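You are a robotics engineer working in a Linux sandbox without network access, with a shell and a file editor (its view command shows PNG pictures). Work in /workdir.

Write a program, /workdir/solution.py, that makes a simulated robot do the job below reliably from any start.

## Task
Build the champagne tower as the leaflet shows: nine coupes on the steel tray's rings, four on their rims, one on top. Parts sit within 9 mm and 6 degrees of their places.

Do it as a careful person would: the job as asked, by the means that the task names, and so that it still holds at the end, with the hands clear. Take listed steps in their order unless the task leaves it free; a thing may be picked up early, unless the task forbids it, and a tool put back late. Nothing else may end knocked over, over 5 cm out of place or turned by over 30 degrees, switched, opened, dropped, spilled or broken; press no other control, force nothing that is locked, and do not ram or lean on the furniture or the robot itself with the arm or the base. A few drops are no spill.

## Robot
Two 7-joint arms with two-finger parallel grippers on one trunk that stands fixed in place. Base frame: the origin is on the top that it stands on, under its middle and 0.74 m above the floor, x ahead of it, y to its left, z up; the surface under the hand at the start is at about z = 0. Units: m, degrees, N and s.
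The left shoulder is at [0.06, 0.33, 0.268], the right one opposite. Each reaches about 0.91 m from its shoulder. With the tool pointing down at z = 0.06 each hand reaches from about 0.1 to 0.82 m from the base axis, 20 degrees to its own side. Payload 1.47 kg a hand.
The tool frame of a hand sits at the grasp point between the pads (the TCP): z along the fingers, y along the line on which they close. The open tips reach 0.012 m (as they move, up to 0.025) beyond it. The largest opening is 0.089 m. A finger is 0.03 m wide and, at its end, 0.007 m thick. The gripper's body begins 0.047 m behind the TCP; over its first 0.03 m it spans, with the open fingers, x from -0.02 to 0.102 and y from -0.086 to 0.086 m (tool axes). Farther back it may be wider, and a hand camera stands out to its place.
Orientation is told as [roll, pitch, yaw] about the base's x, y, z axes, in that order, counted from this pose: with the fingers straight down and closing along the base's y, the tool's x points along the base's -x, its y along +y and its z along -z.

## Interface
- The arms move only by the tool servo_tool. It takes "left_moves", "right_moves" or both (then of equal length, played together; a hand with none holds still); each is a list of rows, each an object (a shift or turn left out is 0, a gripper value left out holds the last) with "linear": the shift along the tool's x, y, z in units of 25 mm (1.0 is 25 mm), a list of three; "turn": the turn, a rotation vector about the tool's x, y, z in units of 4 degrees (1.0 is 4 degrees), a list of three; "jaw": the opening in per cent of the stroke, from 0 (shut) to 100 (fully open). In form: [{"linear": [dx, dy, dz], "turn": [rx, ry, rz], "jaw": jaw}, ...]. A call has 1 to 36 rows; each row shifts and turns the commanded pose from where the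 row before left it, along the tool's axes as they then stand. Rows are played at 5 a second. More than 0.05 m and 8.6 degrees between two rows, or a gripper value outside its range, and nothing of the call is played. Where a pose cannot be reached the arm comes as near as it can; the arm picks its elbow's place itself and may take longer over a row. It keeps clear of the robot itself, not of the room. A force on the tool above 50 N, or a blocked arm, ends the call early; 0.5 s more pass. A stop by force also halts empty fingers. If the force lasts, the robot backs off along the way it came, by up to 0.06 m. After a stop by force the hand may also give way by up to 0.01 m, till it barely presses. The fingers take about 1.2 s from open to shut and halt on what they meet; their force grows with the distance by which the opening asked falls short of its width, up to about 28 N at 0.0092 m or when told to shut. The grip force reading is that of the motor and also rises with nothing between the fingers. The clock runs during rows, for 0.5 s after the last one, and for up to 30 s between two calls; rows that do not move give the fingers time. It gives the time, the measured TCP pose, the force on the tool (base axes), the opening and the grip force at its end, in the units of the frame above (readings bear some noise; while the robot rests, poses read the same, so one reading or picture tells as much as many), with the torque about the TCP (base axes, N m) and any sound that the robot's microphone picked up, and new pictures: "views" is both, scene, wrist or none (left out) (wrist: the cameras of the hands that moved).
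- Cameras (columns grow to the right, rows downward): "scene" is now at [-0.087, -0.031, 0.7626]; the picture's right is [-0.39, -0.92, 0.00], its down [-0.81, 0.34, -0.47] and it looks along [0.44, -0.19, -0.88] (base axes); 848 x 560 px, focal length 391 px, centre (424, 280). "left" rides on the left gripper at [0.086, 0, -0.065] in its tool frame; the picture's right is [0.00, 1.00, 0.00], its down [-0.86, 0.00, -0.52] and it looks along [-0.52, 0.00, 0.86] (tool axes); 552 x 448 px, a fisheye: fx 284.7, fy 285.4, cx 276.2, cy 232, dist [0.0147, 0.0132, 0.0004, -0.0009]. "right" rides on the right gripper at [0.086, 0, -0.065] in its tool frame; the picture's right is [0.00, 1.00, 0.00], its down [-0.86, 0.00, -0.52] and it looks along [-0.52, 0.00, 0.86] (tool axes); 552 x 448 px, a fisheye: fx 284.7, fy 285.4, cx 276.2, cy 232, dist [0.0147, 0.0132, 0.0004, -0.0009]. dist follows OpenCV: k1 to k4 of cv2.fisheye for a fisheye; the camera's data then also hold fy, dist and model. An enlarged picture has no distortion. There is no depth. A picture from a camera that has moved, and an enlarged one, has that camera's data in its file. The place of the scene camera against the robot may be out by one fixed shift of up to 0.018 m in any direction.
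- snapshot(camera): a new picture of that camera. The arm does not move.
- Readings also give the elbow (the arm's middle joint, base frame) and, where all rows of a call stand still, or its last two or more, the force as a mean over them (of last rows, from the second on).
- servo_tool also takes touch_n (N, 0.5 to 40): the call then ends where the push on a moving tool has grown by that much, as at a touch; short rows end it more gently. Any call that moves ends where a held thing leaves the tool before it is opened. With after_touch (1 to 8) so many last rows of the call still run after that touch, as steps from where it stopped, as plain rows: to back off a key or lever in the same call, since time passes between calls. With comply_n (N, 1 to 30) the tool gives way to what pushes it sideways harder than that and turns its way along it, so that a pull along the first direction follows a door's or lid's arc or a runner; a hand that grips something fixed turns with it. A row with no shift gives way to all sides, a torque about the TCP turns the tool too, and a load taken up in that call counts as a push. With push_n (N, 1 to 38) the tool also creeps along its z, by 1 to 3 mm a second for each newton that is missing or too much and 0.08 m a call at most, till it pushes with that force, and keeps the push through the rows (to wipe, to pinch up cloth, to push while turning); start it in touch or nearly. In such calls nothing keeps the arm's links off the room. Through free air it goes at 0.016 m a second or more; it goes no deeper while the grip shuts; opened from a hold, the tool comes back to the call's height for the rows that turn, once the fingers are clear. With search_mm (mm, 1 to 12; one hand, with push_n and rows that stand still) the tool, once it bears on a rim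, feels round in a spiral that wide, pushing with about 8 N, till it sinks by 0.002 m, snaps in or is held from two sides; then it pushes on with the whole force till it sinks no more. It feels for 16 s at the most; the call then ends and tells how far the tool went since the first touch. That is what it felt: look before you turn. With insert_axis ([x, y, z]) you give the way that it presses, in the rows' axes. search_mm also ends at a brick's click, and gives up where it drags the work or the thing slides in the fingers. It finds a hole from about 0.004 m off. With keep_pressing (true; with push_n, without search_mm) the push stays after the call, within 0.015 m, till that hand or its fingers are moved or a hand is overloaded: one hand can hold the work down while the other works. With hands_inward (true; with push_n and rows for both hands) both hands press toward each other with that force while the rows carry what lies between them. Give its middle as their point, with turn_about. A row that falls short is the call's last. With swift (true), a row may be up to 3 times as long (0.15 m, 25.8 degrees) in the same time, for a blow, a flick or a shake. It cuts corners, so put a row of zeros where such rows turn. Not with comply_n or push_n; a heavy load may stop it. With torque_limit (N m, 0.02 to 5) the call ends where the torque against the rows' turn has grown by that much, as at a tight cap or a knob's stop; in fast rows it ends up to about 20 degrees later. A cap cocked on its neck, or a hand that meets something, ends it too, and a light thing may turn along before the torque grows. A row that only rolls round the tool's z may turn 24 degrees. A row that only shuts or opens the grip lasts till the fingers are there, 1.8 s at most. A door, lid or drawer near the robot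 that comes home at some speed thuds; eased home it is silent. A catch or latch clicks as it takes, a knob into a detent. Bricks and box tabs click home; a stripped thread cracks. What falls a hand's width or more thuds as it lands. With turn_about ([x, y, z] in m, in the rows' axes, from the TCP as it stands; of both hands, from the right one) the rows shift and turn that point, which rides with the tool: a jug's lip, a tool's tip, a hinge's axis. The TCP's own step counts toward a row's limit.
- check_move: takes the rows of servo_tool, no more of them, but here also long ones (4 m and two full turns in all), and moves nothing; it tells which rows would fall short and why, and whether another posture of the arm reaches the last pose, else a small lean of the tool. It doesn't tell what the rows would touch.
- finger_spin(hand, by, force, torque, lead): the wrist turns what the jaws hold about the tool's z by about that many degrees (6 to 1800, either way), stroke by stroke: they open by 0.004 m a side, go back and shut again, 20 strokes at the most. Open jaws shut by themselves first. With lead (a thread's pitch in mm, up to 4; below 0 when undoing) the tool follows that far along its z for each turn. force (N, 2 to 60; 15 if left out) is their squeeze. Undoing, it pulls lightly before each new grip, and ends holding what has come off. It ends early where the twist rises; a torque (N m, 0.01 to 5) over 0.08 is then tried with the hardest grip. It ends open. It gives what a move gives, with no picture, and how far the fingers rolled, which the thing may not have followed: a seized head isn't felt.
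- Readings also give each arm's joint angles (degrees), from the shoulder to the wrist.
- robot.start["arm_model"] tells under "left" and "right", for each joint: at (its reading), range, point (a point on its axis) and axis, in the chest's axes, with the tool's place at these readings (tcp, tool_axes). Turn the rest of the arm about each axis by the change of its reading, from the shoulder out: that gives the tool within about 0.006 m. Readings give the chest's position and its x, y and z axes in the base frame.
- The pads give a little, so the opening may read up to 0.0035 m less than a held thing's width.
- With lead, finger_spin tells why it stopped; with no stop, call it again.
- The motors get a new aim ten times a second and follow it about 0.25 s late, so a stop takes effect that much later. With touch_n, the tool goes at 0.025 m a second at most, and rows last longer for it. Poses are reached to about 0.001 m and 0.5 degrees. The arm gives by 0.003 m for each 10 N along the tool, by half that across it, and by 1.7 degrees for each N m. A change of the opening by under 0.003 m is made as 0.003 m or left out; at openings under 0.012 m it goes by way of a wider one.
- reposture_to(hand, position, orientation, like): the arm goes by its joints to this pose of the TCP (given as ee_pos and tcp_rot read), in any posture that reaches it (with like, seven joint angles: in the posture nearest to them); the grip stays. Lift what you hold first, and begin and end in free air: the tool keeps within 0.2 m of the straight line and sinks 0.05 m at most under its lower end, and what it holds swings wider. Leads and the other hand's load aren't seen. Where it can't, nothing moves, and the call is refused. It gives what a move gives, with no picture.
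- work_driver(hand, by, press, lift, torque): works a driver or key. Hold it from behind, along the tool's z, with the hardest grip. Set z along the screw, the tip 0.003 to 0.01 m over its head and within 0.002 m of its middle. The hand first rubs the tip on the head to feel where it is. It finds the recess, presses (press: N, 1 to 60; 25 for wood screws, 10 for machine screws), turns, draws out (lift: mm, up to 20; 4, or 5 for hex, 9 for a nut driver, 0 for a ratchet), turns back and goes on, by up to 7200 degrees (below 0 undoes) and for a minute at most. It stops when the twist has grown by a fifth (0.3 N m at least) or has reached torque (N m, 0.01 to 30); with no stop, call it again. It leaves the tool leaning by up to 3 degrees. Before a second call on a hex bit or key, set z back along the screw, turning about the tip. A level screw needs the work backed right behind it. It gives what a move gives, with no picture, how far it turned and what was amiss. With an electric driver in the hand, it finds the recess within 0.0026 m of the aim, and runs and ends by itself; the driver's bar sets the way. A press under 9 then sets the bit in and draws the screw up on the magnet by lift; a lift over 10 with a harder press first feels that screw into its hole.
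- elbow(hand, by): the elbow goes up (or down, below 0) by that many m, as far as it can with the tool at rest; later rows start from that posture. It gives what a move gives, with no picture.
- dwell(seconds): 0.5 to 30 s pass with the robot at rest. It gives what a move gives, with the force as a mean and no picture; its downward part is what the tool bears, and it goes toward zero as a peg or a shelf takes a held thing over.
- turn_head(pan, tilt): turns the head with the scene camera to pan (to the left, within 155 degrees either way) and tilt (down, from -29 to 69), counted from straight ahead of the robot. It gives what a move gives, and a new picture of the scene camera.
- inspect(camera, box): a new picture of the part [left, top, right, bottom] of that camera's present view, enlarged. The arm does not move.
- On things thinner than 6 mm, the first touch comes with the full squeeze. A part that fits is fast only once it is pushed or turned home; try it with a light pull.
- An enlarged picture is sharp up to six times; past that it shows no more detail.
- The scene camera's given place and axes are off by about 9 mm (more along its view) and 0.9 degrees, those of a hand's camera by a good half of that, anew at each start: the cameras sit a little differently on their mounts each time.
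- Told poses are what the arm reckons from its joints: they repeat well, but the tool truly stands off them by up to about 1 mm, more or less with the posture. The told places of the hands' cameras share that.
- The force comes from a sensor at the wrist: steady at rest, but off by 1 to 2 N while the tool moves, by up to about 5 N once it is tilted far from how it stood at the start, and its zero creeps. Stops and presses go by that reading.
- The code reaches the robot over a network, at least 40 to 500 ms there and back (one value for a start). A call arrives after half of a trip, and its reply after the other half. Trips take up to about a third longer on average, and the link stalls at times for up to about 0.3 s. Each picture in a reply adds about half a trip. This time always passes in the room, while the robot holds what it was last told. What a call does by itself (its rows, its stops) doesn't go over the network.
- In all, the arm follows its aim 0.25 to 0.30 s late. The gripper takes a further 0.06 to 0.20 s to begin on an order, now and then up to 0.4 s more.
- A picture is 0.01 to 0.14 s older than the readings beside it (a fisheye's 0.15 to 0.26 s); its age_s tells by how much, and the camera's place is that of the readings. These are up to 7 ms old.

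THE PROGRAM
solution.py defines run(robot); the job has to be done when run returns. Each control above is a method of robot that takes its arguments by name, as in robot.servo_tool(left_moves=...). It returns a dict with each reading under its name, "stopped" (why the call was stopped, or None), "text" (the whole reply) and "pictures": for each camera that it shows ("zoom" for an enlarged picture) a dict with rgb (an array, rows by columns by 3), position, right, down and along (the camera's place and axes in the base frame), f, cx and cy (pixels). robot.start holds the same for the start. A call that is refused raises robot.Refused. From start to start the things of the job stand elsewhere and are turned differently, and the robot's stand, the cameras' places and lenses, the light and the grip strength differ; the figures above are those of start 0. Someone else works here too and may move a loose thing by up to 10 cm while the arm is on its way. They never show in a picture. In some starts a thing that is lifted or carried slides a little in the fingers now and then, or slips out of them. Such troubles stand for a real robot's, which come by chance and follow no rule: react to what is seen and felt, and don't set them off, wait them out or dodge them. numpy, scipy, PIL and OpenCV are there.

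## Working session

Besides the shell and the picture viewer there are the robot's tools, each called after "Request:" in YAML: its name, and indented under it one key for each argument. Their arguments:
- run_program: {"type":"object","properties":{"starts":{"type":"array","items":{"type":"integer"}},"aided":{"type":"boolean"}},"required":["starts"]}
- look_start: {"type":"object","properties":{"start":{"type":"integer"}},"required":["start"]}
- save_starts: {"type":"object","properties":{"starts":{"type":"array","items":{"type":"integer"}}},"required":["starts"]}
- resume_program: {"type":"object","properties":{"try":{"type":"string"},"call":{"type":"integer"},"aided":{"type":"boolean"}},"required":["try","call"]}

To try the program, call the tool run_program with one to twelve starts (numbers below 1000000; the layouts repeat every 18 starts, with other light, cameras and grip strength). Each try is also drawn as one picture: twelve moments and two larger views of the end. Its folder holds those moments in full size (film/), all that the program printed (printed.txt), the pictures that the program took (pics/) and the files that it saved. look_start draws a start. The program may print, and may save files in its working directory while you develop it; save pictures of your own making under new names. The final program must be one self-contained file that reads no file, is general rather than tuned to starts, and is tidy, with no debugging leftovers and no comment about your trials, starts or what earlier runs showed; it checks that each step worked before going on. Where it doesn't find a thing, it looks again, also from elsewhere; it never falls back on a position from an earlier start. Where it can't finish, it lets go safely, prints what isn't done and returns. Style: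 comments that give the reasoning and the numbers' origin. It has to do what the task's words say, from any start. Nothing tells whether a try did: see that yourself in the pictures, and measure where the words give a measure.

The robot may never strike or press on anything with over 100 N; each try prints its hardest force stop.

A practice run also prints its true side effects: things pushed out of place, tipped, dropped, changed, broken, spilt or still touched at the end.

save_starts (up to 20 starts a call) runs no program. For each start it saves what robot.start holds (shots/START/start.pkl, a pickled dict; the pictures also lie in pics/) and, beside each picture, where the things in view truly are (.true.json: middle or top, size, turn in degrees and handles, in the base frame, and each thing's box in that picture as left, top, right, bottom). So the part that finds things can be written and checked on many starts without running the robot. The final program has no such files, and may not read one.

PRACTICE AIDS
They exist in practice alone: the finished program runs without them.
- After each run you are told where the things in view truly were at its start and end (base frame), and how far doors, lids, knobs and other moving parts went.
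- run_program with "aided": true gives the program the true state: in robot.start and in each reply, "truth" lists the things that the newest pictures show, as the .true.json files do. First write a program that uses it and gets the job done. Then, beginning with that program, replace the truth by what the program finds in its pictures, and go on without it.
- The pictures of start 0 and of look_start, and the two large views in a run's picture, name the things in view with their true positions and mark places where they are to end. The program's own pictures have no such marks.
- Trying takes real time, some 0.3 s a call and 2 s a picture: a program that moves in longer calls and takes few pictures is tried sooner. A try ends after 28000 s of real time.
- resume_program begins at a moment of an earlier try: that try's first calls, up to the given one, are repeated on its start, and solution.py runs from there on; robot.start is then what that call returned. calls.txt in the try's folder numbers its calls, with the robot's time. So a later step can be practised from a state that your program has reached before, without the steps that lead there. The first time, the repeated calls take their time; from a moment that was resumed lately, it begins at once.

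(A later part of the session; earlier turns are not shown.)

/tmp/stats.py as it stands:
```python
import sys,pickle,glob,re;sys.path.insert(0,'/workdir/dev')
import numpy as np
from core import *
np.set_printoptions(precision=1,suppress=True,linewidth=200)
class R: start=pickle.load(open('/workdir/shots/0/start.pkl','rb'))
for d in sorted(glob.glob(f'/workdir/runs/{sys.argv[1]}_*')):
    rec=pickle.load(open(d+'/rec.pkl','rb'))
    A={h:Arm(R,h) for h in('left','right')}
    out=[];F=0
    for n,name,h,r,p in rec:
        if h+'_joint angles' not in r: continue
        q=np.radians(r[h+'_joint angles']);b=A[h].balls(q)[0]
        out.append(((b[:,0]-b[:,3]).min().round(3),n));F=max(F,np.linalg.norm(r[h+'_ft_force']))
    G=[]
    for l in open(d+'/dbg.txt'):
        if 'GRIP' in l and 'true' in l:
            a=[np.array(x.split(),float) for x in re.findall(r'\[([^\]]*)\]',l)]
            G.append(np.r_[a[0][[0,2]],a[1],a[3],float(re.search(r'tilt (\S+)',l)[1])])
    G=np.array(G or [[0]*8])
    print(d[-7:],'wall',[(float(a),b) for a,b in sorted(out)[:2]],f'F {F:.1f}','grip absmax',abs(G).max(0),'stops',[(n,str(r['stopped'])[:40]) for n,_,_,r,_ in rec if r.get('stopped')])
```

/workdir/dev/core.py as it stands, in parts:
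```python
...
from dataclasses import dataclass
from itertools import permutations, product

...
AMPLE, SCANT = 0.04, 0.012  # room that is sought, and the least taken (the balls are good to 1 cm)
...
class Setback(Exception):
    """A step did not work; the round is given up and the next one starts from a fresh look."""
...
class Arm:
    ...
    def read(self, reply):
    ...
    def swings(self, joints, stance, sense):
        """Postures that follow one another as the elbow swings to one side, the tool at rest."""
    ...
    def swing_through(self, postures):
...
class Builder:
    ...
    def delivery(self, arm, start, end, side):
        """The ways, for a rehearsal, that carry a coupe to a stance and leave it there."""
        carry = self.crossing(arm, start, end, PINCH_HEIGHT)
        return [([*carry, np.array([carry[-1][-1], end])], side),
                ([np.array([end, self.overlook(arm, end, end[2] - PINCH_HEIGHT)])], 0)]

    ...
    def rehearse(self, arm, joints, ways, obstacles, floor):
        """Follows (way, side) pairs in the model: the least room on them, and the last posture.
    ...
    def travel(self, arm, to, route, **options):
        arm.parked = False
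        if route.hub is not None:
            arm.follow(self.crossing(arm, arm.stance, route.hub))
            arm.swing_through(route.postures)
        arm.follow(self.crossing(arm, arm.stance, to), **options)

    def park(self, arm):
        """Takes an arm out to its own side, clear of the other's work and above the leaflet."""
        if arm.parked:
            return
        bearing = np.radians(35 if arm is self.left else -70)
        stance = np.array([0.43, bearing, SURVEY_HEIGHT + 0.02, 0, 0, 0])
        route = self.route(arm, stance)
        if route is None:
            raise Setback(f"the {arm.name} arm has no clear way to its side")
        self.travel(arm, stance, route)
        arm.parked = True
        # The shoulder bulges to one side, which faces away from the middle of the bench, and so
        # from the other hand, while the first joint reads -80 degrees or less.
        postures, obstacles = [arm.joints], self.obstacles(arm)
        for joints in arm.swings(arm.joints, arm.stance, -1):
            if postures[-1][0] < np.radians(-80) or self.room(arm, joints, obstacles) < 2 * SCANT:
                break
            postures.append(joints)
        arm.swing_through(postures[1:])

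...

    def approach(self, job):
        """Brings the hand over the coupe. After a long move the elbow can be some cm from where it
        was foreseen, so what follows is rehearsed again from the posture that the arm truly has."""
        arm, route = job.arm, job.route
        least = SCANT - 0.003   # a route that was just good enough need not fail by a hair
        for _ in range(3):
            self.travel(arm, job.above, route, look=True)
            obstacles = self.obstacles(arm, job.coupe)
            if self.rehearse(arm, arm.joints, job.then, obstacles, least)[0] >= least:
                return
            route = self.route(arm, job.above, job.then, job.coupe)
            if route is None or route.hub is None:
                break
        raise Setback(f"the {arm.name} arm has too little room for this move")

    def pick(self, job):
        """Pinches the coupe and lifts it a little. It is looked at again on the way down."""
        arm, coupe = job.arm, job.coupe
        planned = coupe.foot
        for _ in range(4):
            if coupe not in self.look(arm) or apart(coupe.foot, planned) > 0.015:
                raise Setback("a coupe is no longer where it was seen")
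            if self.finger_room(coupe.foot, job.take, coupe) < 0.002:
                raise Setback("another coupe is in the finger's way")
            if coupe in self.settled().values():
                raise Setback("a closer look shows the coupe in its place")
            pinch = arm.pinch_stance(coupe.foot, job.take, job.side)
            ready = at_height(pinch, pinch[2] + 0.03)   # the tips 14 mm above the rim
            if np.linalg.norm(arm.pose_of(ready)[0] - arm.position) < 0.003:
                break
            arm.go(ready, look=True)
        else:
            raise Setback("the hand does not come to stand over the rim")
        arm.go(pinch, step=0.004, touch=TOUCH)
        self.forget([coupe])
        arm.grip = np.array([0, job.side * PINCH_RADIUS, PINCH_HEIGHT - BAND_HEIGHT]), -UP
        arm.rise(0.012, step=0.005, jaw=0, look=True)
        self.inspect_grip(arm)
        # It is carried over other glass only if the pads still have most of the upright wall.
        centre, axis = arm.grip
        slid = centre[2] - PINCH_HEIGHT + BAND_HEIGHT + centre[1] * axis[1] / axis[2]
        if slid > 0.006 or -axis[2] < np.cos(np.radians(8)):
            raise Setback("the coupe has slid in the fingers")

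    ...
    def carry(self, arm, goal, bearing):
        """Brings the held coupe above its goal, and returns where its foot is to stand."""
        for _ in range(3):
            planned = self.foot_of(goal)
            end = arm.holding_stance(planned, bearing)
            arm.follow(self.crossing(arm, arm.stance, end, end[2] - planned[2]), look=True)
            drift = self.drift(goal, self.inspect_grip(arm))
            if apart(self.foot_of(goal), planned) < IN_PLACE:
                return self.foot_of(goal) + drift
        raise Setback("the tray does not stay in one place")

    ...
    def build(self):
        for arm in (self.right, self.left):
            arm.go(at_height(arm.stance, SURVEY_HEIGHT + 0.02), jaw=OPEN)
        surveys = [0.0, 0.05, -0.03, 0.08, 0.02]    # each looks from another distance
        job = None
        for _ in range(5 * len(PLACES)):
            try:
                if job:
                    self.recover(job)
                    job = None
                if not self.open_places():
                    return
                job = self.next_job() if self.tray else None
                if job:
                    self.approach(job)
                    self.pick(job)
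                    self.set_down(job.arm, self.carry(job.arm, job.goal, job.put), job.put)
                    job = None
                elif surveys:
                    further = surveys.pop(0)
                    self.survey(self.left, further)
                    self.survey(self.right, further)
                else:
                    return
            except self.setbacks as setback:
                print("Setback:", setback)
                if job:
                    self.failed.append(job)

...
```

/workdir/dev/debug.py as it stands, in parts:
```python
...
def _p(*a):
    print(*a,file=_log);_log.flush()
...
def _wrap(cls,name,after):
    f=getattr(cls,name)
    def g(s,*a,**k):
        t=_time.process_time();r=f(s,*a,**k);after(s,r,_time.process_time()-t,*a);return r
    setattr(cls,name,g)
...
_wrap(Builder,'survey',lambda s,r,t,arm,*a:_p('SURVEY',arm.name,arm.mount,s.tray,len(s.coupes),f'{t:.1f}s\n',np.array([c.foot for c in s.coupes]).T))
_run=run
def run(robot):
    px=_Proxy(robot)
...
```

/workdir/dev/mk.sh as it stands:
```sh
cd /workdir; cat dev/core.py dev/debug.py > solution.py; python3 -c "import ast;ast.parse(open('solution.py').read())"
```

```bash
cat /tmp/m1.txt /tmp/m2.txt | grep -v "drop$\|left the hand\|no coupe is between\|has slid\|HIT guarded\|Setback: touch" | awk '/^L/{printf "\n%s %s %s t%s plan %s |",$1,$3,$5,$7,$19; next} /^   robot/{printf " %s %s",$1,$2; next} {printf " %s",substr($0,1,110)}'; cd /workdir; cp dev/core.py dev/core_v4.py; bash dev/mk.sh; echo
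```

```text
L0 OK 2.4 t630 plan 0.6 | robot:18 wall:26
L1 OK 2.5 t621 plan 0.5 | robot:13 wall:28
L2 OK 2.3 t628 plan 1.4 | robot:22 wall:10
L3 OK 2.4 t609 plan 0.4 | robot:30 wall:10
L4 OK 2.5 t622 plan 0.6 | robot:28 wall:19
L5 OK 2.7 t616 plan 0.5 | robot:24 wall:14
L6 OK 2.7 t636 plan 0.6 | robot:31 wall:19    #174 bad sighting [ 0.2857 -0.1467  0.    ] err 0.0749 doubt 0.72 cam [0.2394 0.1799 0.3272]
L7 OK 2.8 t615 plan 0.5 | robot:29 wall:23
L8 OK 1.1 t607 plan 3.7 | robot:29 wall:9
L9 OK 2.3 t606 plan 3.7 | robot:24 wall:28
L10 OK 1.1 t610 plan 0.9 | robot:44 wall:22
L11 OK 2.5 t609 plan 0.4 | robot:7 wall:-5
L12 OK 2.3 t632 plan 0.4 | robot:25 wall:13
L13 OK 2.5 t618 plan 2.4 | robot:26 wall:9
L14 OK 2.4 t608 plan 3.6 | robot:17 wall:18
L15 OK 1.9 t617 plan 0.5 | robot:20 wall:18
L16 OK 2.5 t609 plan 0.5 | robot:25 wall:9
L17 OK 1.0 t604 plan 0.4 | robot:18 wall:16
L28 OK 1.5 t616 plan 1.0 | robot:43 wall:32
L15 OK 1.7 t650 plan 0.8 | robot:48 wall:18
L10 OK 0.5 t766 plan 1.1 | robot:47 wall:33
L6 FAIL 127.9 t946 plan 5.4 | robot:17 wall:15    #226 STUCK bench [[0.14, 0.226]] known [[0.14, 0.227]]    #290 Not done: no coupe at (tier, x, y) [(2, 0.0, 0.0)]
L13 OK 1.4 t788 plan 0.6 | robot:19 wall:19
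L16 OK 1.5 t672 plan 0.5 | robot:32 wall:11
L4 OK 0.5 t666 plan 0.6 | robot:30 wall:12    #137 Setback: another coupe is in the finger's way
L0 OK 2.2 t772 plan 0.6 | robot:8 wall:-4    #132 short [  7.  36.  74. 129. -46.  51.  36.] [0.1661 0.0944 0.1662]    #132 Setback: the right hand fell short of its aim
L11 OK 1.8 t819 plan 0.6 | robot:10 wall:17
```

```bash
cd /workdir; python3 - <<'E'
s=open('dev/core.py').read()
def rep(a,b):
    global s
    assert s.count(a)==1,(s.count(a),a)
    s=s.replace(a,b)
i=s.index("    def approach(self, job):");j=s.index("    def pick(self, job):")
s=s[:i]+s[j:]
rep("""                    self.approach(job)
""","")
rep("""        planned = coupe.foot
        for _ in range(4):
""","""        planned = coupe.foot
        self.travel(arm, job.above, job.route, look=True)
        self.trim_elbow(arm, job.then, coupe)
        for _ in range(4):
""")
rep("""    def park(self, arm):
""",'''    def trim_elbow(self, arm, ways, but=None):
        """After a long move the elbow can be 3 cm from where it was foreseen. So the ways that
        follow are rehearsed again from the true posture, and if need be the elbow is nudged."""
        def room(joints):
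            return self.rehearse(arm, joints, ways, obstacles, -AMPLE)[0]

        obstacles = self.obstacles(arm, but)
        if room(arm.joints) >= SCANT:
            return
        nudged = [joints for sense in (1, -1)
                  for joints in islice(arm.swings(arm.joints, arm.stance, sense), 2)]
        best = max([arm.joints, *nudged], key=room)
        if room(best) < SCANT / 2:
            raise Setback(f"the {arm.name} arm has too little room for this move")
        if best is not arm.joints:
            arm.swing_through([best])

    def park(self, arm):
''')
rep("""end[2] - planned[2]), look=True)
""","""end[2] - planned[2]), look=True)
            self.trim_elbow(arm, self.delivery(arm, arm.stance, end, np.sign(arm.grip[0][1])))
""")
rep("from itertools import permutations, product","from itertools import islice, permutations, product")
open('dev/core.py','w').write(s)
d=open('dev/debug.py').read()
d=d.replace("_run=run\n","""_wrap(Builder,'trim_elbow',lambda s,r,t,arm,ways,but=None:_p(f'  TRIM room {s.rehearse(arm,arm.joints,ways,s.obstacles(arm,but),-1)[0]:.3f} {t:.1f}s'))
_run=run
""")
open('dev/debug.py','w').write(d)
E
export OMP_NUM_THREADS=1 OPENBLAS_NUM_THREADS=1; python3 dev/mock.py "[2,3,8,11,13,16,1,5]" "[3]" > /tmp/m1.txt; python3 dev/mock.py "[0,15,16,11]" "[2]" "dict(move=.02,slide=.004,drop=.01)" > /tmp/m2.txt; cat > /tmp/sum.sh <<'E'
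cat "$@" | grep -v "drop$\|left the hand\|no coupe is between\|has slid\|HIT guarded\|Setback: touch" | awk '/^L/{printf "\n%s %s %s t%s plan %s |",$1,$3,$5,$7,$19; next} /^   robot/{printf " %s %s",$1,$2; next} {printf " %s",substr($0,1,110)}'
E
bash /tmp/sum.sh /tmp/m1.txt /tmp/m2.txt
```

```text
L2 OK 2.3 t628 plan 1.3 | robot:22 wall:10
L3 OK 2.5 t607 plan 0.5 | robot:30 wall:14
L8 OK 1.1 t607 plan 3.2 | robot:29 wall:9
L11 OK 2.8 t672 plan 0.4 | robot:7 wall:-3    #68 Setback: the right arm has too little room for this move
L13 OK 2.5 t618 plan 2.5 | robot:26 wall:9
L16 OK 2.5 t612 plan 0.5 | robot:24 wall:24
L1 OK 2.5 t621 plan 0.4 | robot:13 wall:28
L5 OK 2.7 t616 plan 0.5 | robot:24 wall:14
L0 OK 1.7 t732 plan 0.6 | robot:6 wall:-4    #78 Setback: the right arm has too little room for this move
L15 OK 1.7 t650 plan 0.7 | robot:48 wall:18
L16 OK 0.7 t695 plan 0.5 | robot:20 wall:12
L11 OK 0.7 t682 plan 0.7 | robot:28 wall:9
```

```bash
cd /workdir; cp dev/core.py dev/core_v5.py; bash dev/mk.sh; sed -i 's/if room(arm.joints) >= SCANT:/if room(arm.joints) >= 0.02:/' solution.py; grep -c ">= 0.02:" solution.py
```

```text
1
```

Request:
run_program:
  starts: [28,15,37,38,39,40,41,42,43,44,32,52]
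  aided: true

```text
start 28: the program ran to its end; ended at 694 s after 198 calls; force stops 0; side effects: none; picture: runs/012_start28/film.png
truly, at the start (base frame, m): square steel tray middle [0.335, -0.25, 0.007], turned 90.0 degrees; gold-rimmed coupe middle [0.266, 0.273, 0.055], turned 146.0 degrees; gold-rimmed coupe middle [0.157, 0.129, 0.055], turned -175.0 degrees; gold-rimmed coupe middle [0.305, 0.112, 0.055], turned 179.0 degrees; gold-rimmed coupe middle [0.466, 0.217, 0.055], turned -149.0 degrees; gold-rimmed coupe middle [0.104, -0.043, 0.055], turned -87.0 degrees; gold-rimmed coupe middle [0.236, -0.015, 0.055], turned -60.0 degrees; gold-rimmed coupe middle [0.431, 0.028, 0.055], turned -3.0 degrees; gold-rimmed coupe middle [0.387, -0.767, 0.055], turned 30.0 degrees; gold-rimmed coupe middle [0.197, -0.63, 0.055], turned 77.0 degrees; gold-rimmed coupe middle [0.337, -0.624, 0.055], turned 72.0 degrees; gold-rimmed coupe middle [0.465, -0.617, 0.055], turned -11.0 degrees; gold-rimmed coupe middle [0.198, -0.499, 0.055], turned 172.0 degrees; gold-rimmed coupe middle [0.337, -0.497, 0.055], turned -171.0 degrees; gold-rimmed coupe middle [0.453, -0.482, 0.055], turned -112.0 degrees
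truly, at the end (base frame, m): square steel tray middle [0.335, -0.25, 0.007], turned 90.0 degrees; gold-rimmed coupe middle [0.244, -0.157, 0.059], turned 160.0 degrees; gold-rimmed coupe middle [0.334, -0.25, 0.059], turned -72.0 degrees; gold-rimmed coupe middle [0.289, -0.295, 0.17], turned 175.0 degrees; gold-rimmed coupe middle [0.242, -0.25, 0.059], turned -151.0 degrees; gold-rimmed coupe middle [0.243, -0.343, 0.059], turned -119.0 degrees; gold-rimmed coupe middle [0.427, -0.249, 0.059], turned -118.0 degrees; gold-rimmed coupe middle [0.427, -0.157, 0.059], turned -17.0 degrees; gold-rimmed coupe middle [0.335, -0.25, 0.281], turned 14.0 degrees; gold-rimmed coupe middle [0.38, -0.203, 0.17], turned 166.0 degrees; gold-rimmed coupe middle [0.382, -0.296, 0.17], turned 146.0 degrees; gold-rimmed coupe middle [0.29, -0.204, 0.17], turned -9.0 degrees; gold-rimmed coupe middle [0.426, -0.343, 0.059], turned -85.0 degrees; gold-rimmed coupe middle [0.335, -0.158, 0.059], turned -113.0 degrees; gold-rimmed coupe middle [0.335, -0.342, 0.059], turned -156.0 degrees; leaflet middle [0.005, -0.689, 0.133], turned 97.0 degrees
Setback: a coupe is no longer where it was seen
The tower stands.

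start 15: the program ran to its end; ended at 634 s after 189 calls; force stops 0; side effects: none; picture: runs/012_start15/film.png
truly, at the start (base frame, m): square steel tray middle [0.335, -0.25, 0.007], turned 90.0 degrees; gold-rimmed coupe middle [0.332, 0.273, 0.055], turned -5.0 degrees; gold-rimmed coupe middle [0.189, 0.186, 0.055], turned -82.0 degrees; gold-rimmed coupe middle [0.335, 0.1, 0.055], turned -159.0 degrees; gold-rimmed coupe middle [0.455, 0.117, 0.055], turned -116.0 degrees; gold-rimmed coupe middle [0.188, 0.019, 0.055], turned 30.0 degrees; gold-rimmed coupe middle [0.325, -0.018, 0.055], turned -58.0 degrees; gold-rimmed coupe middle [0.453, -0.018, 0.055], turned -11.0 degrees; gold-rimmed coupe middle [0.393, -0.753, 0.055], turned -80.0 degrees; gold-rimmed coupe middle [0.202, -0.715, 0.055], turned -96.0 degrees; gold-rimmed coupe middle [0.342, -0.598, 0.055], turned 85.0 degrees; gold-rimmed coupe middle [0.469, -0.612, 0.055], turned 9.0 degrees; gold-rimmed coupe middle [0.2, -0.489, 0.055], turned -163.0 degrees; gold-rimmed coupe middle [0.335, -0.482, 0.055], turned -149.0 degrees; gold-rimmed coupe middle [0.458, -0.476, 0.055], turned -104.0 degrees; leaflet middle [-0.018, -0.623, 0.133], turned 100.0 degrees
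truly, at the end (base frame, m): square steel tray middle [0.335, -0.25, 0.007], turned 90.0 degrees; gold-rimmed coupe middle [0.241, -0.251, 0.059], turned 40.0 degrees; gold-rimmed coupe middle [0.382, -0.295, 0.17], turned -129.0 degrees; gold-rimmed coupe middle [0.289, -0.295, 0.17], turned 97.0 degrees; gold-rimmed coupe middle [0.242, -0.159, 0.059], turned -147.0 degrees; gold-rimmed coupe middle [0.427, -0.249, 0.059], turned -30.0 degrees; gold-rimmed coupe middle [0.335, -0.249, 0.059], turned -30.0 degrees; gold-rimmed coupe middle [0.335, -0.342, 0.059], turned -117.0 degrees; gold-rimmed coupe middle [0.335, -0.249, 0.281], turned -94.0 degrees; gold-rimmed coupe middle [0.381, -0.203, 0.17], turned -3.0 degrees; gold-rimmed coupe middle [0.427, -0.158, 0.059], turned 144.0 degrees; gold-rimmed coupe middle [0.289, -0.204, 0.17], turned 6.0 degrees; gold-rimmed coupe middle [0.426, -0.341, 0.059], turned -59.0 degrees; gold-rimmed coupe middle [0.336, -0.157, 0.059], turned -90.0 degrees; gold-rimmed coupe middle [0.243, -0.343, 0.059], turned -149.0 degrees; leaflet middle [-0.018, -0.623, 0.133], turned 100.0 degrees
The tower stands.

start 37: the program ran to its end; ended at 641 s after 196 calls; force stops 0; side effects: none; picture: runs/012_start37/film.png
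truly, at the start (base frame, m): square steel tray middle [0.335, -0.3, 0.007], turned 90.0 degrees; gold-rimmed coupe middle [0.332, 0.257, 0.055], turned 178.0 degrees; gold-rimmed coupe middle [0.176, 0.124, 0.055], turned -21.0 degrees; gold-rimmed coupe middle [0.319, 0.081, 0.055], turned -153.0 degrees; gold-rimmed coupe middle [0.448, 0.064, 0.055], turned 95.0 degrees; gold-rimmed coupe middle [0.093, -0.167, 0.055], turned -115.0 degrees; gold-rimmed coupe middle [0.257, -0.068, 0.055], turned -28.0 degrees; gold-rimmed coupe middle [0.431, -0.064, 0.055], turned 1.0 degrees; gold-rimmed coupe middle [0.378, -0.857, 0.055], turned 69.0 degrees; gold-rimmed coupe middle [0.207, -0.676, 0.055], turned 51.0 degrees; gold-rimmed coupe middle [0.33, -0.655, 0.055], turned 89.0 degrees; gold-rimmed coupe middle [0.467, -0.692, 0.055], turned 131.0 degrees; gold-rimmed coupe middle [0.21, -0.529, 0.055], turned 164.0 degrees; gold-rimmed coupe middle [0.335, -0.532, 0.055], turned -149.0 degrees; gold-rimmed coupe middle [0.443, -0.529, 0.055], turned -94.0 degrees; leaflet middle [0.021, -0.669, 0.133], turned 92.0 degrees
truly, at the end (base frame, m): square steel tray middle [0.335, -0.3, 0.007], turned 90.0 degrees; gold-rimmed coupe middle [0.336, -0.208, 0.059], turned -107.0 degrees; gold-rimmed coupe middle [0.428, -0.208, 0.059], turned 100.0 degrees; gold-rimmed coupe middle [0.38, -0.347, 0.17], turned 131.0 degrees; gold-rimmed coupe middle [0.29, -0.346, 0.17], turned -69.0 degrees; gold-rimmed coupe middle [0.242, -0.208, 0.059], turned -84.0 degrees; gold-rimmed coupe middle [0.335, -0.301, 0.059], turned -27.0 degrees; gold-rimmed coupe middle [0.427, -0.394, 0.059], turned -44.0 degrees; gold-rimmed coupe middle [0.333, -0.299, 0.281], turned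 19.0 degrees; gold-rimmed coupe middle [0.288, -0.254, 0.17], turned 84.0 degrees; gold-rimmed coupe middle [0.427, -0.302, 0.059], turned -151.0 degrees; gold-rimmed coupe middle [0.382, -0.254, 0.17], turned 145.0 degrees; gold-rimmed coupe middle [0.335, -0.393, 0.059], turned -151.0 degrees; gold-rimmed coupe middle [0.244, -0.3, 0.059], turned -45.0 degrees; gold-rimmed coupe middle [0.243, -0.393, 0.059], turned -33.0 degrees; leaflet middle [0.021, -0.669, 0.133], turned 92.0 degrees
The tower stands.

start 38: the program ran to its end; ended at 659 s after 205 calls; force stops 0; side effects: none; picture: runs/012_start38/film.png
truly, at the start (base frame, m): square steel tray middle [0.335, -0.3, 0.007], turned 90.0 degrees; gold-rimmed coupe middle [0.34, 0.247, 0.055], turned 3.0 degrees; gold-rimmed coupe middle [0.198, 0.092, 0.055], turned 140.0 degrees; gold-rimmed coupe middle [0.331, 0.052, 0.055], turned -166.0 degrees; gold-rimmed coupe middle [0.466, 0.168, 0.055], turned 132.0 degrees; gold-rimmed coupe middle [0.095, -0.127, 0.055], turned -87.0 degrees; gold-rimmed coupe middle [0.271, -0.069, 0.055], turned -29.0 degrees; gold-rimmed coupe middle [0.5, -0.005, 0.055], turned -75.0 degrees; gold-rimmed coupe middle [0.371, -0.843, 0.055], turned 94.0 degrees; gold-rimmed coupe middle [0.204, -0.657, 0.055], turned 81.0 degrees; gold-rimmed coupe middle [0.353, -0.648, 0.055], turned 89.0 degrees; gold-rimmed coupe middle [0.506, -0.668, 0.055], turned -11.0 degrees; gold-rimmed coupe middle [0.182, -0.543, 0.055], turned -176.0 degrees; gold-rimmed coupe middle [0.335, -0.532, 0.055], turned -149.0 degrees; gold-rimmed coupe middle [0.453, -0.532, 0.055], turned -112.0 degrees; leaflet middle [0.017, -0.634, 0.133], turned 91.0 degrees
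truly, at the end (base frame, m): square steel tray middle [0.335, -0.3, 0.007], turned 90.0 degrees; gold-rimmed coupe middle [0.336, -0.207, 0.059], turned 75.0 degrees; gold-rimmed coupe middle [0.38, -0.254, 0.17], turned 78.0 degrees; gold-rimmed coupe middle [0.29, -0.346, 0.17], turned 74.0 degrees; gold-rimmed coupe middle [0.243, -0.208, 0.059], turned 134.0 degrees; gold-rimmed coupe middle [0.427, -0.208, 0.059], turned -27.0 degrees; gold-rimmed coupe middle [0.336, -0.392, 0.059], turned -30.0 degrees; gold-rimmed coupe middle [0.427, -0.393, 0.059], turned -156.0 degrees; gold-rimmed coupe middle [0.335, -0.299, 0.281], turned 51.0 degrees; gold-rimmed coupe middle [0.289, -0.254, 0.17], turned 112.0 degrees; gold-rimmed coupe middle [0.428, -0.3, 0.059], turned -151.0 degrees; gold-rimmed coupe middle [0.381, -0.346, 0.17], turned -42.0 degrees; gold-rimmed coupe middle [0.334, -0.3, 0.059], turned -117.0 degrees; gold-rimmed coupe middle [0.244, -0.392, 0.059], turned 165.0 degrees; gold-rimmed coupe middle [0.243, -0.301, 0.059], turned -10.0 degrees; leaflet middle [0.017, -0.634, 0.133], turned 91.0 degrees
The tower stands.

start 39: the program ran to its end; ended at 638 s after 203 calls; force stops 0; side effects: none; picture: runs/012_start39/film.png
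truly, at the start (base frame, m): square steel tray middle [0.335, -0.3, 0.007], turned 90.0 degrees; gold-rimmed coupe middle [0.271, 0.217, 0.055], turned 176.0 degrees; gold-rimmed coupe middle [0.131, 0.131, 0.055], turned 156.0 degrees; gold-rimmed coupe middle [0.336, 0.071, 0.055], turned -169.0 degrees; gold-rimmed coupe middle [0.472, 0.102, 0.055], turned 67.0 degrees; gold-rimmed coupe middle [0.106, -0.125, 0.055], turned -78.0 degrees; gold-rimmed coupe middle [0.256, -0.075, 0.055], turned -72.0 degrees; gold-rimmed coupe middle [0.406, -0.055, 0.055], turned -113.0 degrees; gold-rimmed coupe middle [0.304, -0.788, 0.055], turned 174.0 degrees; gold-rimmed coupe middle [0.214, -0.663, 0.055], turned 70.0 degrees; gold-rimmed coupe middle [0.335, -0.65, 0.055], turned 100.0 degrees; gold-rimmed coupe middle [0.461, -0.693, 0.055], turned 139.0 degrees; gold-rimmed coupe middle [0.202, -0.524, 0.055], turned 179.0 degrees; gold-rimmed coupe middle [0.335, -0.532, 0.055], turned -149.0 degrees; gold-rimmed coupe middle [0.448, -0.526, 0.055], turned -94.0 degrees; leaflet middle [-0.01, -0.657, 0.133], turned 105.0 degrees
truly, at the end (base frame, m): square steel tray middle [0.335, -0.3, 0.007], turned 90.0 degrees; gold-rimmed coupe middle [0.335, -0.3, 0.281], turned -142.0 degrees; gold-rimmed coupe middle [0.243, -0.208, 0.059], turned -101.0 degrees; gold-rimmed coupe middle [0.289, -0.253, 0.17], turned 99.0 degrees; gold-rimmed coupe middle [0.427, -0.207, 0.059], turned 95.0 degrees; gold-rimmed coupe middle [0.336, -0.208, 0.059], turned -19.0 degrees; gold-rimmed coupe middle [0.336, -0.392, 0.059], turned -87.0 degrees; gold-rimmed coupe middle [0.428, -0.393, 0.059], turned -162.0 degrees; gold-rimmed coupe middle [0.379, -0.254, 0.17],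 turned -111.0 degrees; gold-rimmed coupe middle [0.291, -0.347, 0.17], turned 72.0 degrees; gold-rimmed coupe middle [0.427, -0.3, 0.059], turned -155.0 degrees; gold-rimmed coupe middle [0.382, -0.346, 0.17], turned -133.0 degrees; gold-rimmed coupe middle [0.243, -0.392, 0.059], turned -153.0 degrees; gold-rimmed coupe middle [0.335, -0.299, 0.059], turned -46.0 degrees; gold-rimmed coupe middle [0.244, -0.3, 0.059], turned -4.0 degrees; leaflet middle [-0.01, -0.657, 0.133], turned 105.0 degrees
The tower stands.

start 40: the program ran to its end; ended at 752 s after 205 calls; force stops 0; side effects: none; picture: runs/012_start40/film.png
truly, at the start (base frame, m): square steel tray middle [0.335, -0.3, 0.007], turned 90.0 degrees; gold-rimmed coupe middle [0.168, 0.224, 0.055], turned -48.0 degrees; gold-rimmed coupe middle [0.169, 0.069, 0.055], turned 123.0 degrees; gold-rimmed coupe middle [0.332, 0.077, 0.055], turned -150.0 degrees; gold-rimmed coupe middle [0.47, 0.108, 0.055], turned 96.0 degrees; gold-rimmed coupe middle [0.185, -0.057, 0.055], turned -84.0 degrees; gold-rimmed coupe middle [0.332, -0.068, 0.055], turned -52.0 degrees; gold-rimmed coupe middle [0.455, -0.073, 0.055], turned -2.0 degrees; gold-rimmed coupe middle [0.24, -0.811, 0.055], turned 73.0 degrees; gold-rimmed coupe middle [0.321, -0.649, 0.055], turned 95.0 degrees; gold-rimmed coupe middle [0.437, -0.831, 0.055], turned -61.0 degrees; gold-rimmed coupe middle [0.472, -0.647, 0.055], turned -90.0 degrees; gold-rimmed coupe middle [0.208, -0.566, 0.055], turned 180.0 degrees; gold-rimmed coupe middle [0.335, -0.532, 0.055], turned -149.0 degrees; gold-rimmed coupe middle [0.48, -0.53, 0.055], turned 10.0 degrees; leaflet middle [0.028, -0.694, 0.133], turned 88.0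 degrees
truly, at the end (base frame, m): square steel tray middle [0.335, -0.3, 0.007], turned 90.0 degrees; gold-rimmed coupe middle [0.242, -0.207, 0.059], turned 70.0 degrees; gold-rimmed coupe middle [0.427, -0.208, 0.059], turned -115.0 degrees; gold-rimmed coupe middle [0.38, -0.346, 0.17], turned 134.0 degrees; gold-rimmed coupe middle [0.334, -0.209, 0.059], turned 15.0 degrees; gold-rimmed coupe middle [0.427, -0.392, 0.059], turned 159.0 degrees; gold-rimmed coupe middle [0.335, -0.3, 0.059], turned -154.0 degrees; gold-rimmed coupe middle [0.244, -0.392, 0.059], turned 0.0 degrees; gold-rimmed coupe middle [0.38, -0.253, 0.17], turned 150.0 degrees; gold-rimmed coupe middle [0.289, -0.253, 0.17], turned -127.0 degrees; gold-rimmed coupe middle [0.334, -0.298, 0.281], turned -106.0 degrees; gold-rimmed coupe middle [0.29, -0.345, 0.17], turned -120.0 degrees; gold-rimmed coupe middle [0.427, -0.299, 0.059], turned -127.0 degrees; gold-rimmed coupe middle [0.336, -0.392, 0.059], turned -62.0 degrees; gold-rimmed coupe middle [0.242, -0.3, 0.059], turned 129.0 degrees; leaflet middle [0.028, -0.694, 0.133], turned 88.0 degrees
Setback: a coupe is no longer where it was seen
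The tower stands.

start 41: the program ran to its end; ended at 746 s after 194 calls; force stops 0; side effects: none; picture: runs/012_start41/film.png
truly, at the start (base frame, m): square steel tray middle [0.335, -0.3, 0.007], turned 90.0 degrees; gold-rimmed coupe middle [0.311, 0.225, 0.055], turned 138.0 degrees; gold-rimmed coupe middle [0.141, 0.156, 0.055], turned 2.0 degrees; gold-rimmed coupe middle [0.338, 0.062, 0.055], turned -166.0 degrees; gold-rimmed coupe middle [0.455, 0.091, 0.055], turned -116.0 degrees; gold-rimmed coupe middle [0.2, -0.048, 0.055], turned 151.0 degrees; gold-rimmed coupe middle [0.335, -0.068, 0.055], turned -48.0 degrees; gold-rimmed coupe middle [0.465, -0.061, 0.055], turned -14.0 degrees; gold-rimmed coupe middle [0.323, -0.809, 0.055], turned 113.0 degrees; gold-rimmed coupe middle [0.217, -0.65, 0.055], turned 63.0 degrees; gold-rimmed coupe middle [0.335, -0.65, 0.055], turned 100.0 degrees; gold-rimmed coupe middle [0.453, -0.65, 0.055], turned 137.0 degrees; gold-rimmed coupe middle [0.217, -0.532, 0.055], turned 174.0 degrees; gold-rimmed coupe middle [0.335, -0.532, 0.055], turned -149.0 degrees; gold-rimmed coupe middle [0.453, -0.532, 0.055], turned -112.0 degrees; leaflet middle [-0.002, -0.633, 0.133], turned 103.0 degrees
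truly, at the end (base frame, m): square steel tray middle [0.335, -0.3, 0.007], turned 90.0 degrees; gold-rimmed coupe middle [0.335, -0.208, 0.059], turned -148.0 degrees; gold-rimmed coupe middle [0.242, -0.208, 0.059], turned 106.0 degrees; gold-rimmed coupe middle [0.382, -0.343, 0.17], turned 120.0 degrees; gold-rimmed coupe middle [0.381, -0.251, 0.17], turned 157.0 degrees; gold-rimmed coupe middle [0.427, -0.298, 0.059], turned 124.0 degrees; gold-rimmed coupe middle [0.243, -0.392, 0.059], turned -63.0 degrees; gold-rimmed coupe middle [0.427, -0.392, 0.059], turned -62.0 degrees; gold-rimmed coupe middle [0.335, -0.299, 0.281], turned -85.0 degrees; gold-rimmed coupe middle [0.427, -0.207, 0.059], turned 140.0 degrees; gold-rimmed coupe middle [0.289, -0.345, 0.17], turned 86.0 degrees; gold-rimmed coupe middle [0.288, -0.254, 0.17], turned -103.0 degrees; gold-rimmed coupe middle [0.335, -0.391, 0.059], turned -113.0 degrees; gold-rimmed coupe middle [0.335, -0.299, 0.059], turned -45.0 degrees; gold-rimmed coupe middle [0.243, -0.3, 0.059], turned -6.0 degrees; leaflet middle [-0.002, -0.633, 0.133], turned 103.0 degrees
The tower stands.

start 42: the program ran to its end; ended at 654 s after 194 calls; force stops 0; side effects: none; picture: runs/012_start42/film.png
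truly, at the start (base frame, m): square steel tray middle [0.335, -0.3, 0.007], turned 90.0 degrees; gold-rimmed coupe middle [0.121, 0.194, 0.055], turned -134.0 degrees; gold-rimmed coupe middle [0.261, 0.082, 0.055], turned -165.0 degrees; gold-rimmed coupe middle [0.331, 0.203, 0.055], turned -174.0 degrees; gold-rimmed coupe middle [0.406, 0.046, 0.055], turned -91.0 degrees; gold-rimmed coupe middle [0.163, -0.042, 0.055], turned -76.0 degrees; gold-rimmed coupe middle [0.335, -0.068, 0.055], turned -48.0 degrees; gold-rimmed coupe middle [0.453, -0.068, 0.055], turned -11.0 degrees; gold-rimmed coupe middle [0.345, -0.817, 0.055], turned -143.0 degrees; gold-rimmed coupe middle [0.204, -0.671, 0.055], turned 98.0 degrees; gold-rimmed coupe middle [0.337, -0.678, 0.055], turned 87.0 degrees; gold-rimmed coupe middle [0.47, -0.678, 0.055], turned 2.0 degrees; gold-rimmed coupe middle [0.189, -0.553, 0.055], turned 179.0 degrees; gold-rimmed coupe middle [0.313, -0.535, 0.055], turned -155.0 degrees; gold-rimmed coupe middle [0.451, -0.541, 0.055], turned -109.0 degrees; leaflet middle [-0.001, -0.648, 0.133], turned 100.0 degrees
truly, at the end (base frame, m): square steel tray middle [0.335, -0.3, 0.007], turned 90.0 degrees; gold-rimmed coupe middle [0.244, -0.208, 0.059], turned -27.0 degrees; gold-rimmed coupe middle [0.381, -0.254, 0.17], turned 134.0 degrees; gold-rimmed coupe middle [0.335, -0.208, 0.059], turned -98.0 degrees; gold-rimmed coupe middle [0.427, -0.208, 0.059], turned -119.0 degrees; gold-rimmed coupe middle [0.427, -0.3, 0.059], turned -89.0 degrees; gold-rimmed coupe middle [0.244, -0.299, 0.059], turned -18.0 degrees; gold-rimmed coupe middle [0.244, -0.392, 0.059], turned -14.0 degrees; gold-rimmed coupe middle [0.336, -0.3, 0.281],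 turned 170.0 degrees; gold-rimmed coupe middle [0.291, -0.346, 0.17], turned 99.0 degrees; gold-rimmed coupe middle [0.382, -0.347, 0.17], turned 118.0 degrees; gold-rimmed coupe middle [0.291, -0.253, 0.17], turned 150.0 degrees; gold-rimmed coupe middle [0.426, -0.392, 0.059], turned -60.0 degrees; gold-rimmed coupe middle [0.336, -0.392, 0.059], turned -170.0 degrees; gold-rimmed coupe middle [0.336, -0.3, 0.059], turned -21.0 degrees; leaflet middle [-0.001, -0.648, 0.133], turned 100.0 degrees
The tower stands.

start 43: the program ran to its end; ended at 732 s after 199 calls; force stops 0; side effects: none; picture: runs/012_start43/film.png
truly, at the start (base frame, m): square steel tray middle [0.335, -0.3, 0.007], turned 90.0 degrees; gold-rimmed coupe middle [0.435, 0.231, 0.055], turned -123.0 degrees; gold-rimmed coupe middle [0.168, 0.046, 0.055], turned -172.0 degrees; gold-rimmed coupe middle [0.226, 0.197, 0.055], turned -114.0 degrees; gold-rimmed coupe middle [0.368, 0.096, 0.055], turned -68.0 degrees; gold-rimmed coupe middle [0.15, -0.067, 0.055], turned -85.0 degrees; gold-rimmed coupe middle [0.334, -0.055, 0.055], turned -42.0 degrees; gold-rimmed coupe middle [0.453, -0.048, 0.055], turned -8.0 degrees; gold-rimmed coupe middle [0.349, -0.825, 0.055], turned 76.0 degrees; gold-rimmed coupe middle [0.202, -0.847, 0.055], turned -105.0 degrees; gold-rimmed coupe middle [0.32, -0.693, 0.055], turned 84.0 degrees; gold-rimmed coupe middle [0.45, -0.693, 0.055], turned -119.0 degrees; gold-rimmed coupe middle [0.196, -0.533, 0.055], turned 179.0 degrees; gold-rimmed coupe middle [0.321, -0.546, 0.055], turned -141.0 degrees; gold-rimmed coupe middle [0.453, -0.532, 0.055], turned -112.0 degrees; leaflet middle [-0.009, -0.68, 0.133], turned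 99.0 degrees
truly, at the end (base frame, m): square steel tray middle [0.335, -0.3, 0.007], turned 90.0 degrees; gold-rimmed coupe middle [0.242, -0.208, 0.059], turned -124.0 degrees; gold-rimmed coupe middle [0.333, -0.208, 0.059], turned -72.0 degrees; gold-rimmed coupe middle [0.383, -0.345, 0.17], turned -117.0 degrees; gold-rimmed coupe middle [0.288, -0.252, 0.17], turned -169.0 degrees; gold-rimmed coupe middle [0.243, -0.3, 0.059], turned -149.0 degrees; gold-rimmed coupe middle [0.335, -0.3, 0.059], turned -30.0 degrees; gold-rimmed coupe middle [0.427, -0.298, 0.059], turned -33.0 degrees; gold-rimmed coupe middle [0.382, -0.252, 0.17], turned 95.0 degrees; gold-rimmed coupe middle [0.337, -0.298, 0.281], turned -104.0 degrees; gold-rimmed coupe middle [0.29, -0.345, 0.17], turned -171.0 degrees; gold-rimmed coupe middle [0.427, -0.206, 0.059], turned -72.0 degrees; gold-rimmed coupe middle [0.336, -0.392, 0.059], turned -120.0 degrees; gold-rimmed coupe middle [0.427, -0.392, 0.059], turned -110.0 degrees; gold-rimmed coupe middle [0.242, -0.393, 0.059], turned -55.0 degrees; leaflet middle [-0.009, -0.68, 0.133], turned 99.0 degrees
The tower stands.

start 44: the program ran to its end; ended at 708 s after 191 calls; force stops 0; side effects: none; picture: runs/012_start44/film.png
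truly, at the start (base frame, m): square steel tray middle [0.335, -0.3, 0.007], turned 90.0 degrees; gold-rimmed coupe middle [0.249, 0.198, 0.055], turned 124.0 degrees; gold-rimmed coupe middle [0.165, 0.073, 0.055], turned 178.0 degrees; gold-rimmed coupe middle [0.31, 0.059, 0.055], turned -147.0 degrees; gold-rimmed coupe middle [0.442, 0.069, 0.055], turned 180.0 degrees; gold-rimmed coupe middle [0.134, -0.083, 0.055], turned -92.0 degrees; gold-rimmed coupe middle [0.335, -0.068, 0.055], turned -48.0 degrees; gold-rimmed coupe middle [0.486, -0.061, 0.055], turned -167.0 degrees; gold-rimmed coupe middle [0.265, -0.828, 0.055], turned 49.0 degrees; gold-rimmed coupe middle [0.217, -0.65, 0.055], turned 63.0 degrees; gold-rimmed coupe middle [0.335, -0.65, 0.055], turned 100.0 degrees; gold-rimmed coupe middle [0.455, -0.727, 0.055], turned 95.0 degrees; gold-rimmed coupe middle [0.202, -0.529, 0.055], turned 175.0 degrees; gold-rimmed coupe middle [0.335, -0.532, 0.055], turned -149.0 degrees; gold-rimmed coupe middle [0.471, -0.542, 0.055], turned 151.0 degrees; leaflet middle [-0.013, -0.677, 0.133], turned 105.0 degrees
truly, at the end (base frame, m): square steel tray middle [0.335, -0.3, 0.007], turned 90.0 degrees; gold-rimmed coupe middle [0.384, -0.253, 0.17], turned -29.0 degrees; gold-rimmed coupe middle [0.242, -0.208, 0.059], turned -77.0 degrees; gold-rimmed coupe middle [0.29, -0.346, 0.17], turned 94.0 degrees; gold-rimmed coupe middle [0.291, -0.254, 0.17], turned -107.0 degrees; gold-rimmed coupe middle [0.244, -0.3, 0.059], turned -154.0 degrees; gold-rimmed coupe middle [0.335, -0.301, 0.059], turned -138.0 degrees; gold-rimmed coupe middle [0.336, -0.208, 0.059], turned 148.0 degrees; gold-rimmed coupe middle [0.337, -0.301, 0.281], turned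 -146.0 degrees; gold-rimmed coupe middle [0.428, -0.3, 0.059], turned 121.0 degrees; gold-rimmed coupe middle [0.427, -0.209, 0.059], turned 161.0 degrees; gold-rimmed coupe middle [0.383, -0.346, 0.17], turned 61.0 degrees; gold-rimmed coupe middle [0.243, -0.393, 0.059], turned -157.0 degrees; gold-rimmed coupe middle [0.335, -0.393, 0.059], turned -59.0 degrees; gold-rimmed coupe middle [0.427, -0.393, 0.059], turned 167.0 degrees; leaflet middle [-0.013, -0.677, 0.133], turned 105.0 degrees
The tower stands.

start 32: the program ran to its end; ended at 717 s after 194 calls; force stops 0; side effects: none; picture: runs/012_start32/film.png
truly, at the start (base frame, m): square steel tray middle [0.335, -0.3, 0.007], turned 90.0 degrees; gold-rimmed coupe middle [0.337, 0.201, 0.055], turned 96.0 degrees; gold-rimmed coupe middle [0.207, 0.056, 0.055], turned 135.0 degrees; gold-rimmed coupe middle [0.335, 0.05, 0.055], turned -159.0 degrees; gold-rimmed coupe middle [0.453, 0.05, 0.055], turned -122.0 degrees; gold-rimmed coupe middle [0.11, -0.094, 0.055], turned -74.0 degrees; gold-rimmed coupe middle [0.335, -0.068, 0.055], turned -48.0 degrees; gold-rimmed coupe middle [0.459, -0.062, 0.055], turned 0.0 degrees; gold-rimmed coupe middle [0.227, -0.786, 0.055], turned 179.0 degrees; gold-rimmed coupe middle [0.217, -0.65, 0.055], turned 63.0 degrees; gold-rimmed coupe middle [0.335, -0.65, 0.055], turned 100.0 degrees; gold-rimmed coupe middle [0.467, -0.708, 0.055], turned 138.0 degrees; gold-rimmed coupe middle [0.2, -0.533, 0.055], turned 178.0 degrees; gold-rimmed coupe middle [0.335, -0.532, 0.055], turned -149.0 degrees; gold-rimmed coupe middle [0.46, -0.582, 0.055], turned 84.0 degrees; leaflet middle [0.004, -0.694, 0.133], turned 99.0 degrees
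truly, at the end (base frame, m): square steel tray middle [0.335, -0.3, 0.007], turned 90.0 degrees; gold-rimmed coupe middle [0.242, -0.208, 0.059], turned 141.0 degrees; gold-rimmed coupe middle [0.382, -0.342, 0.17], turned 51.0 degrees; gold-rimmed coupe middle [0.427, -0.3, 0.059], turned 159.0 degrees; gold-rimmed coupe middle [0.426, -0.207, 0.059], turned -135.0 degrees; gold-rimmed coupe middle [0.245, -0.297, 0.059], turned -123.0 degrees; gold-rimmed coupe middle [0.243, -0.389, 0.059], turned -166.0 degrees; gold-rimmed coupe middle [0.335, -0.207, 0.059], turned -59.0 degrees; gold-rimmed coupe middle [0.336, -0.296, 0.281], turned -166.0 degrees; gold-rimmed coupe middle [0.29, -0.345, 0.17], turned 51.0 degrees; gold-rimmed coupe middle [0.289, -0.253, 0.17], turned 117.0 degrees; gold-rimmed coupe middle [0.381, -0.25, 0.17], turned 139.0 degrees; gold-rimmed coupe middle [0.337, -0.3, 0.059], turned -122.0 degrees; gold-rimmed coupe middle [0.337, -0.391, 0.059], turned -62.0 degrees; gold-rimmed coupe middle [0.428, -0.392, 0.059], turned 112.0 degrees; leaflet middle [0.004, -0.694, 0.133], turned 99.0 degrees
Setback: a coupe is no longer where it was seen
The tower stands.

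start 52: the program ran to its end; ended at 662 s after 204 calls; force stops 0; side effects: none; picture: runs/012_start52/film.png
truly, at the start (base frame, m): square steel tray middle [0.335, -0.3, 0.007], turned 90.0 degrees; gold-rimmed coupe middle [0.088, 0.089, 0.055], turned 94.0 degrees; gold-rimmed coupe middle [0.197, 0.087, 0.055], turned 177.0 degrees; gold-rimmed coupe middle [0.32, 0.087, 0.055], turned -130.0 degrees; gold-rimmed coupe middle [0.454, 0.057, 0.055], turned -118.0 degrees; gold-rimmed coupe middle [0.079, -0.197, 0.055], turned -121.0 degrees; gold-rimmed coupe middle [0.325, -0.049, 0.055], turned -64.0 degrees; gold-rimmed coupe middle [0.454, -0.068, 0.055], turned 3.0 degrees; gold-rimmed coupe middle [0.33, -0.83, 0.055], turned 139.0 degrees; gold-rimmed coupe middle [0.205, -0.667, 0.055], turned 84.0 degrees; gold-rimmed coupe middle [0.346, -0.658, 0.055], turned 85.0 degrees; gold-rimmed coupe middle [0.499, -0.694, 0.055], turned -137.0 degrees; gold-rimmed coupe middle [0.211, -0.516, 0.055], turned -179.0 degrees; gold-rimmed coupe middle [0.335, -0.532, 0.055], turned -149.0 degrees; gold-rimmed coupe middle [0.493, -0.529, 0.055], turned -4.0 degrees; leaflet middle [0.017, -0.691, 0.133], turned 98.0 degrees
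truly, at the end (base frame, m): square steel tray middle [0.335, -0.3, 0.007], turned 90.0 degrees; gold-rimmed coupe middle [0.336, -0.207, 0.059], turned 140.0 degrees; gold-rimmed coupe middle [0.382, -0.345, 0.17], turned 88.0 degrees; gold-rimmed coupe middle [0.29, -0.253, 0.17], turned 142.0 degrees; gold-rimmed coupe middle [0.427, -0.207, 0.059], turned 170.0 degrees; gold-rimmed coupe middle [0.245, -0.207, 0.059], turned -121.0 degrees; gold-rimmed coupe middle [0.428, -0.393, 0.059], turned -123.0 degrees; gold-rimmed coupe middle [0.336, -0.3, 0.059], turned 33.0 degrees; gold-rimmed coupe middle [0.336, -0.298, 0.281], turned -39.0 degrees; gold-rimmed coupe middle [0.29, -0.345, 0.17], turned 86.0 degrees; gold-rimmed coupe middle [0.427, -0.299, 0.059], turned 144.0 degrees; gold-rimmed coupe middle [0.383, -0.252, 0.17], turned -136.0 degrees; gold-rimmed coupe middle [0.244, -0.392, 0.059], turned -150.0 degrees; gold-rimmed coupe middle [0.335, -0.392, 0.059], turned -60.0 degrees; gold-rimmed coupe middle [0.244, -0.3, 0.059], turned 84.0 degrees; leaflet middle [0.017, -0.691, 0.133], turned 98.0 degrees
The tower stands.
```

```bash
cd /workdir; grep -l "leant" runs/011*/dbg.txt; python3 /tmp/stats.py 011
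```

```text
grep: runs/011*/dbg.txt: No such file or directory
```

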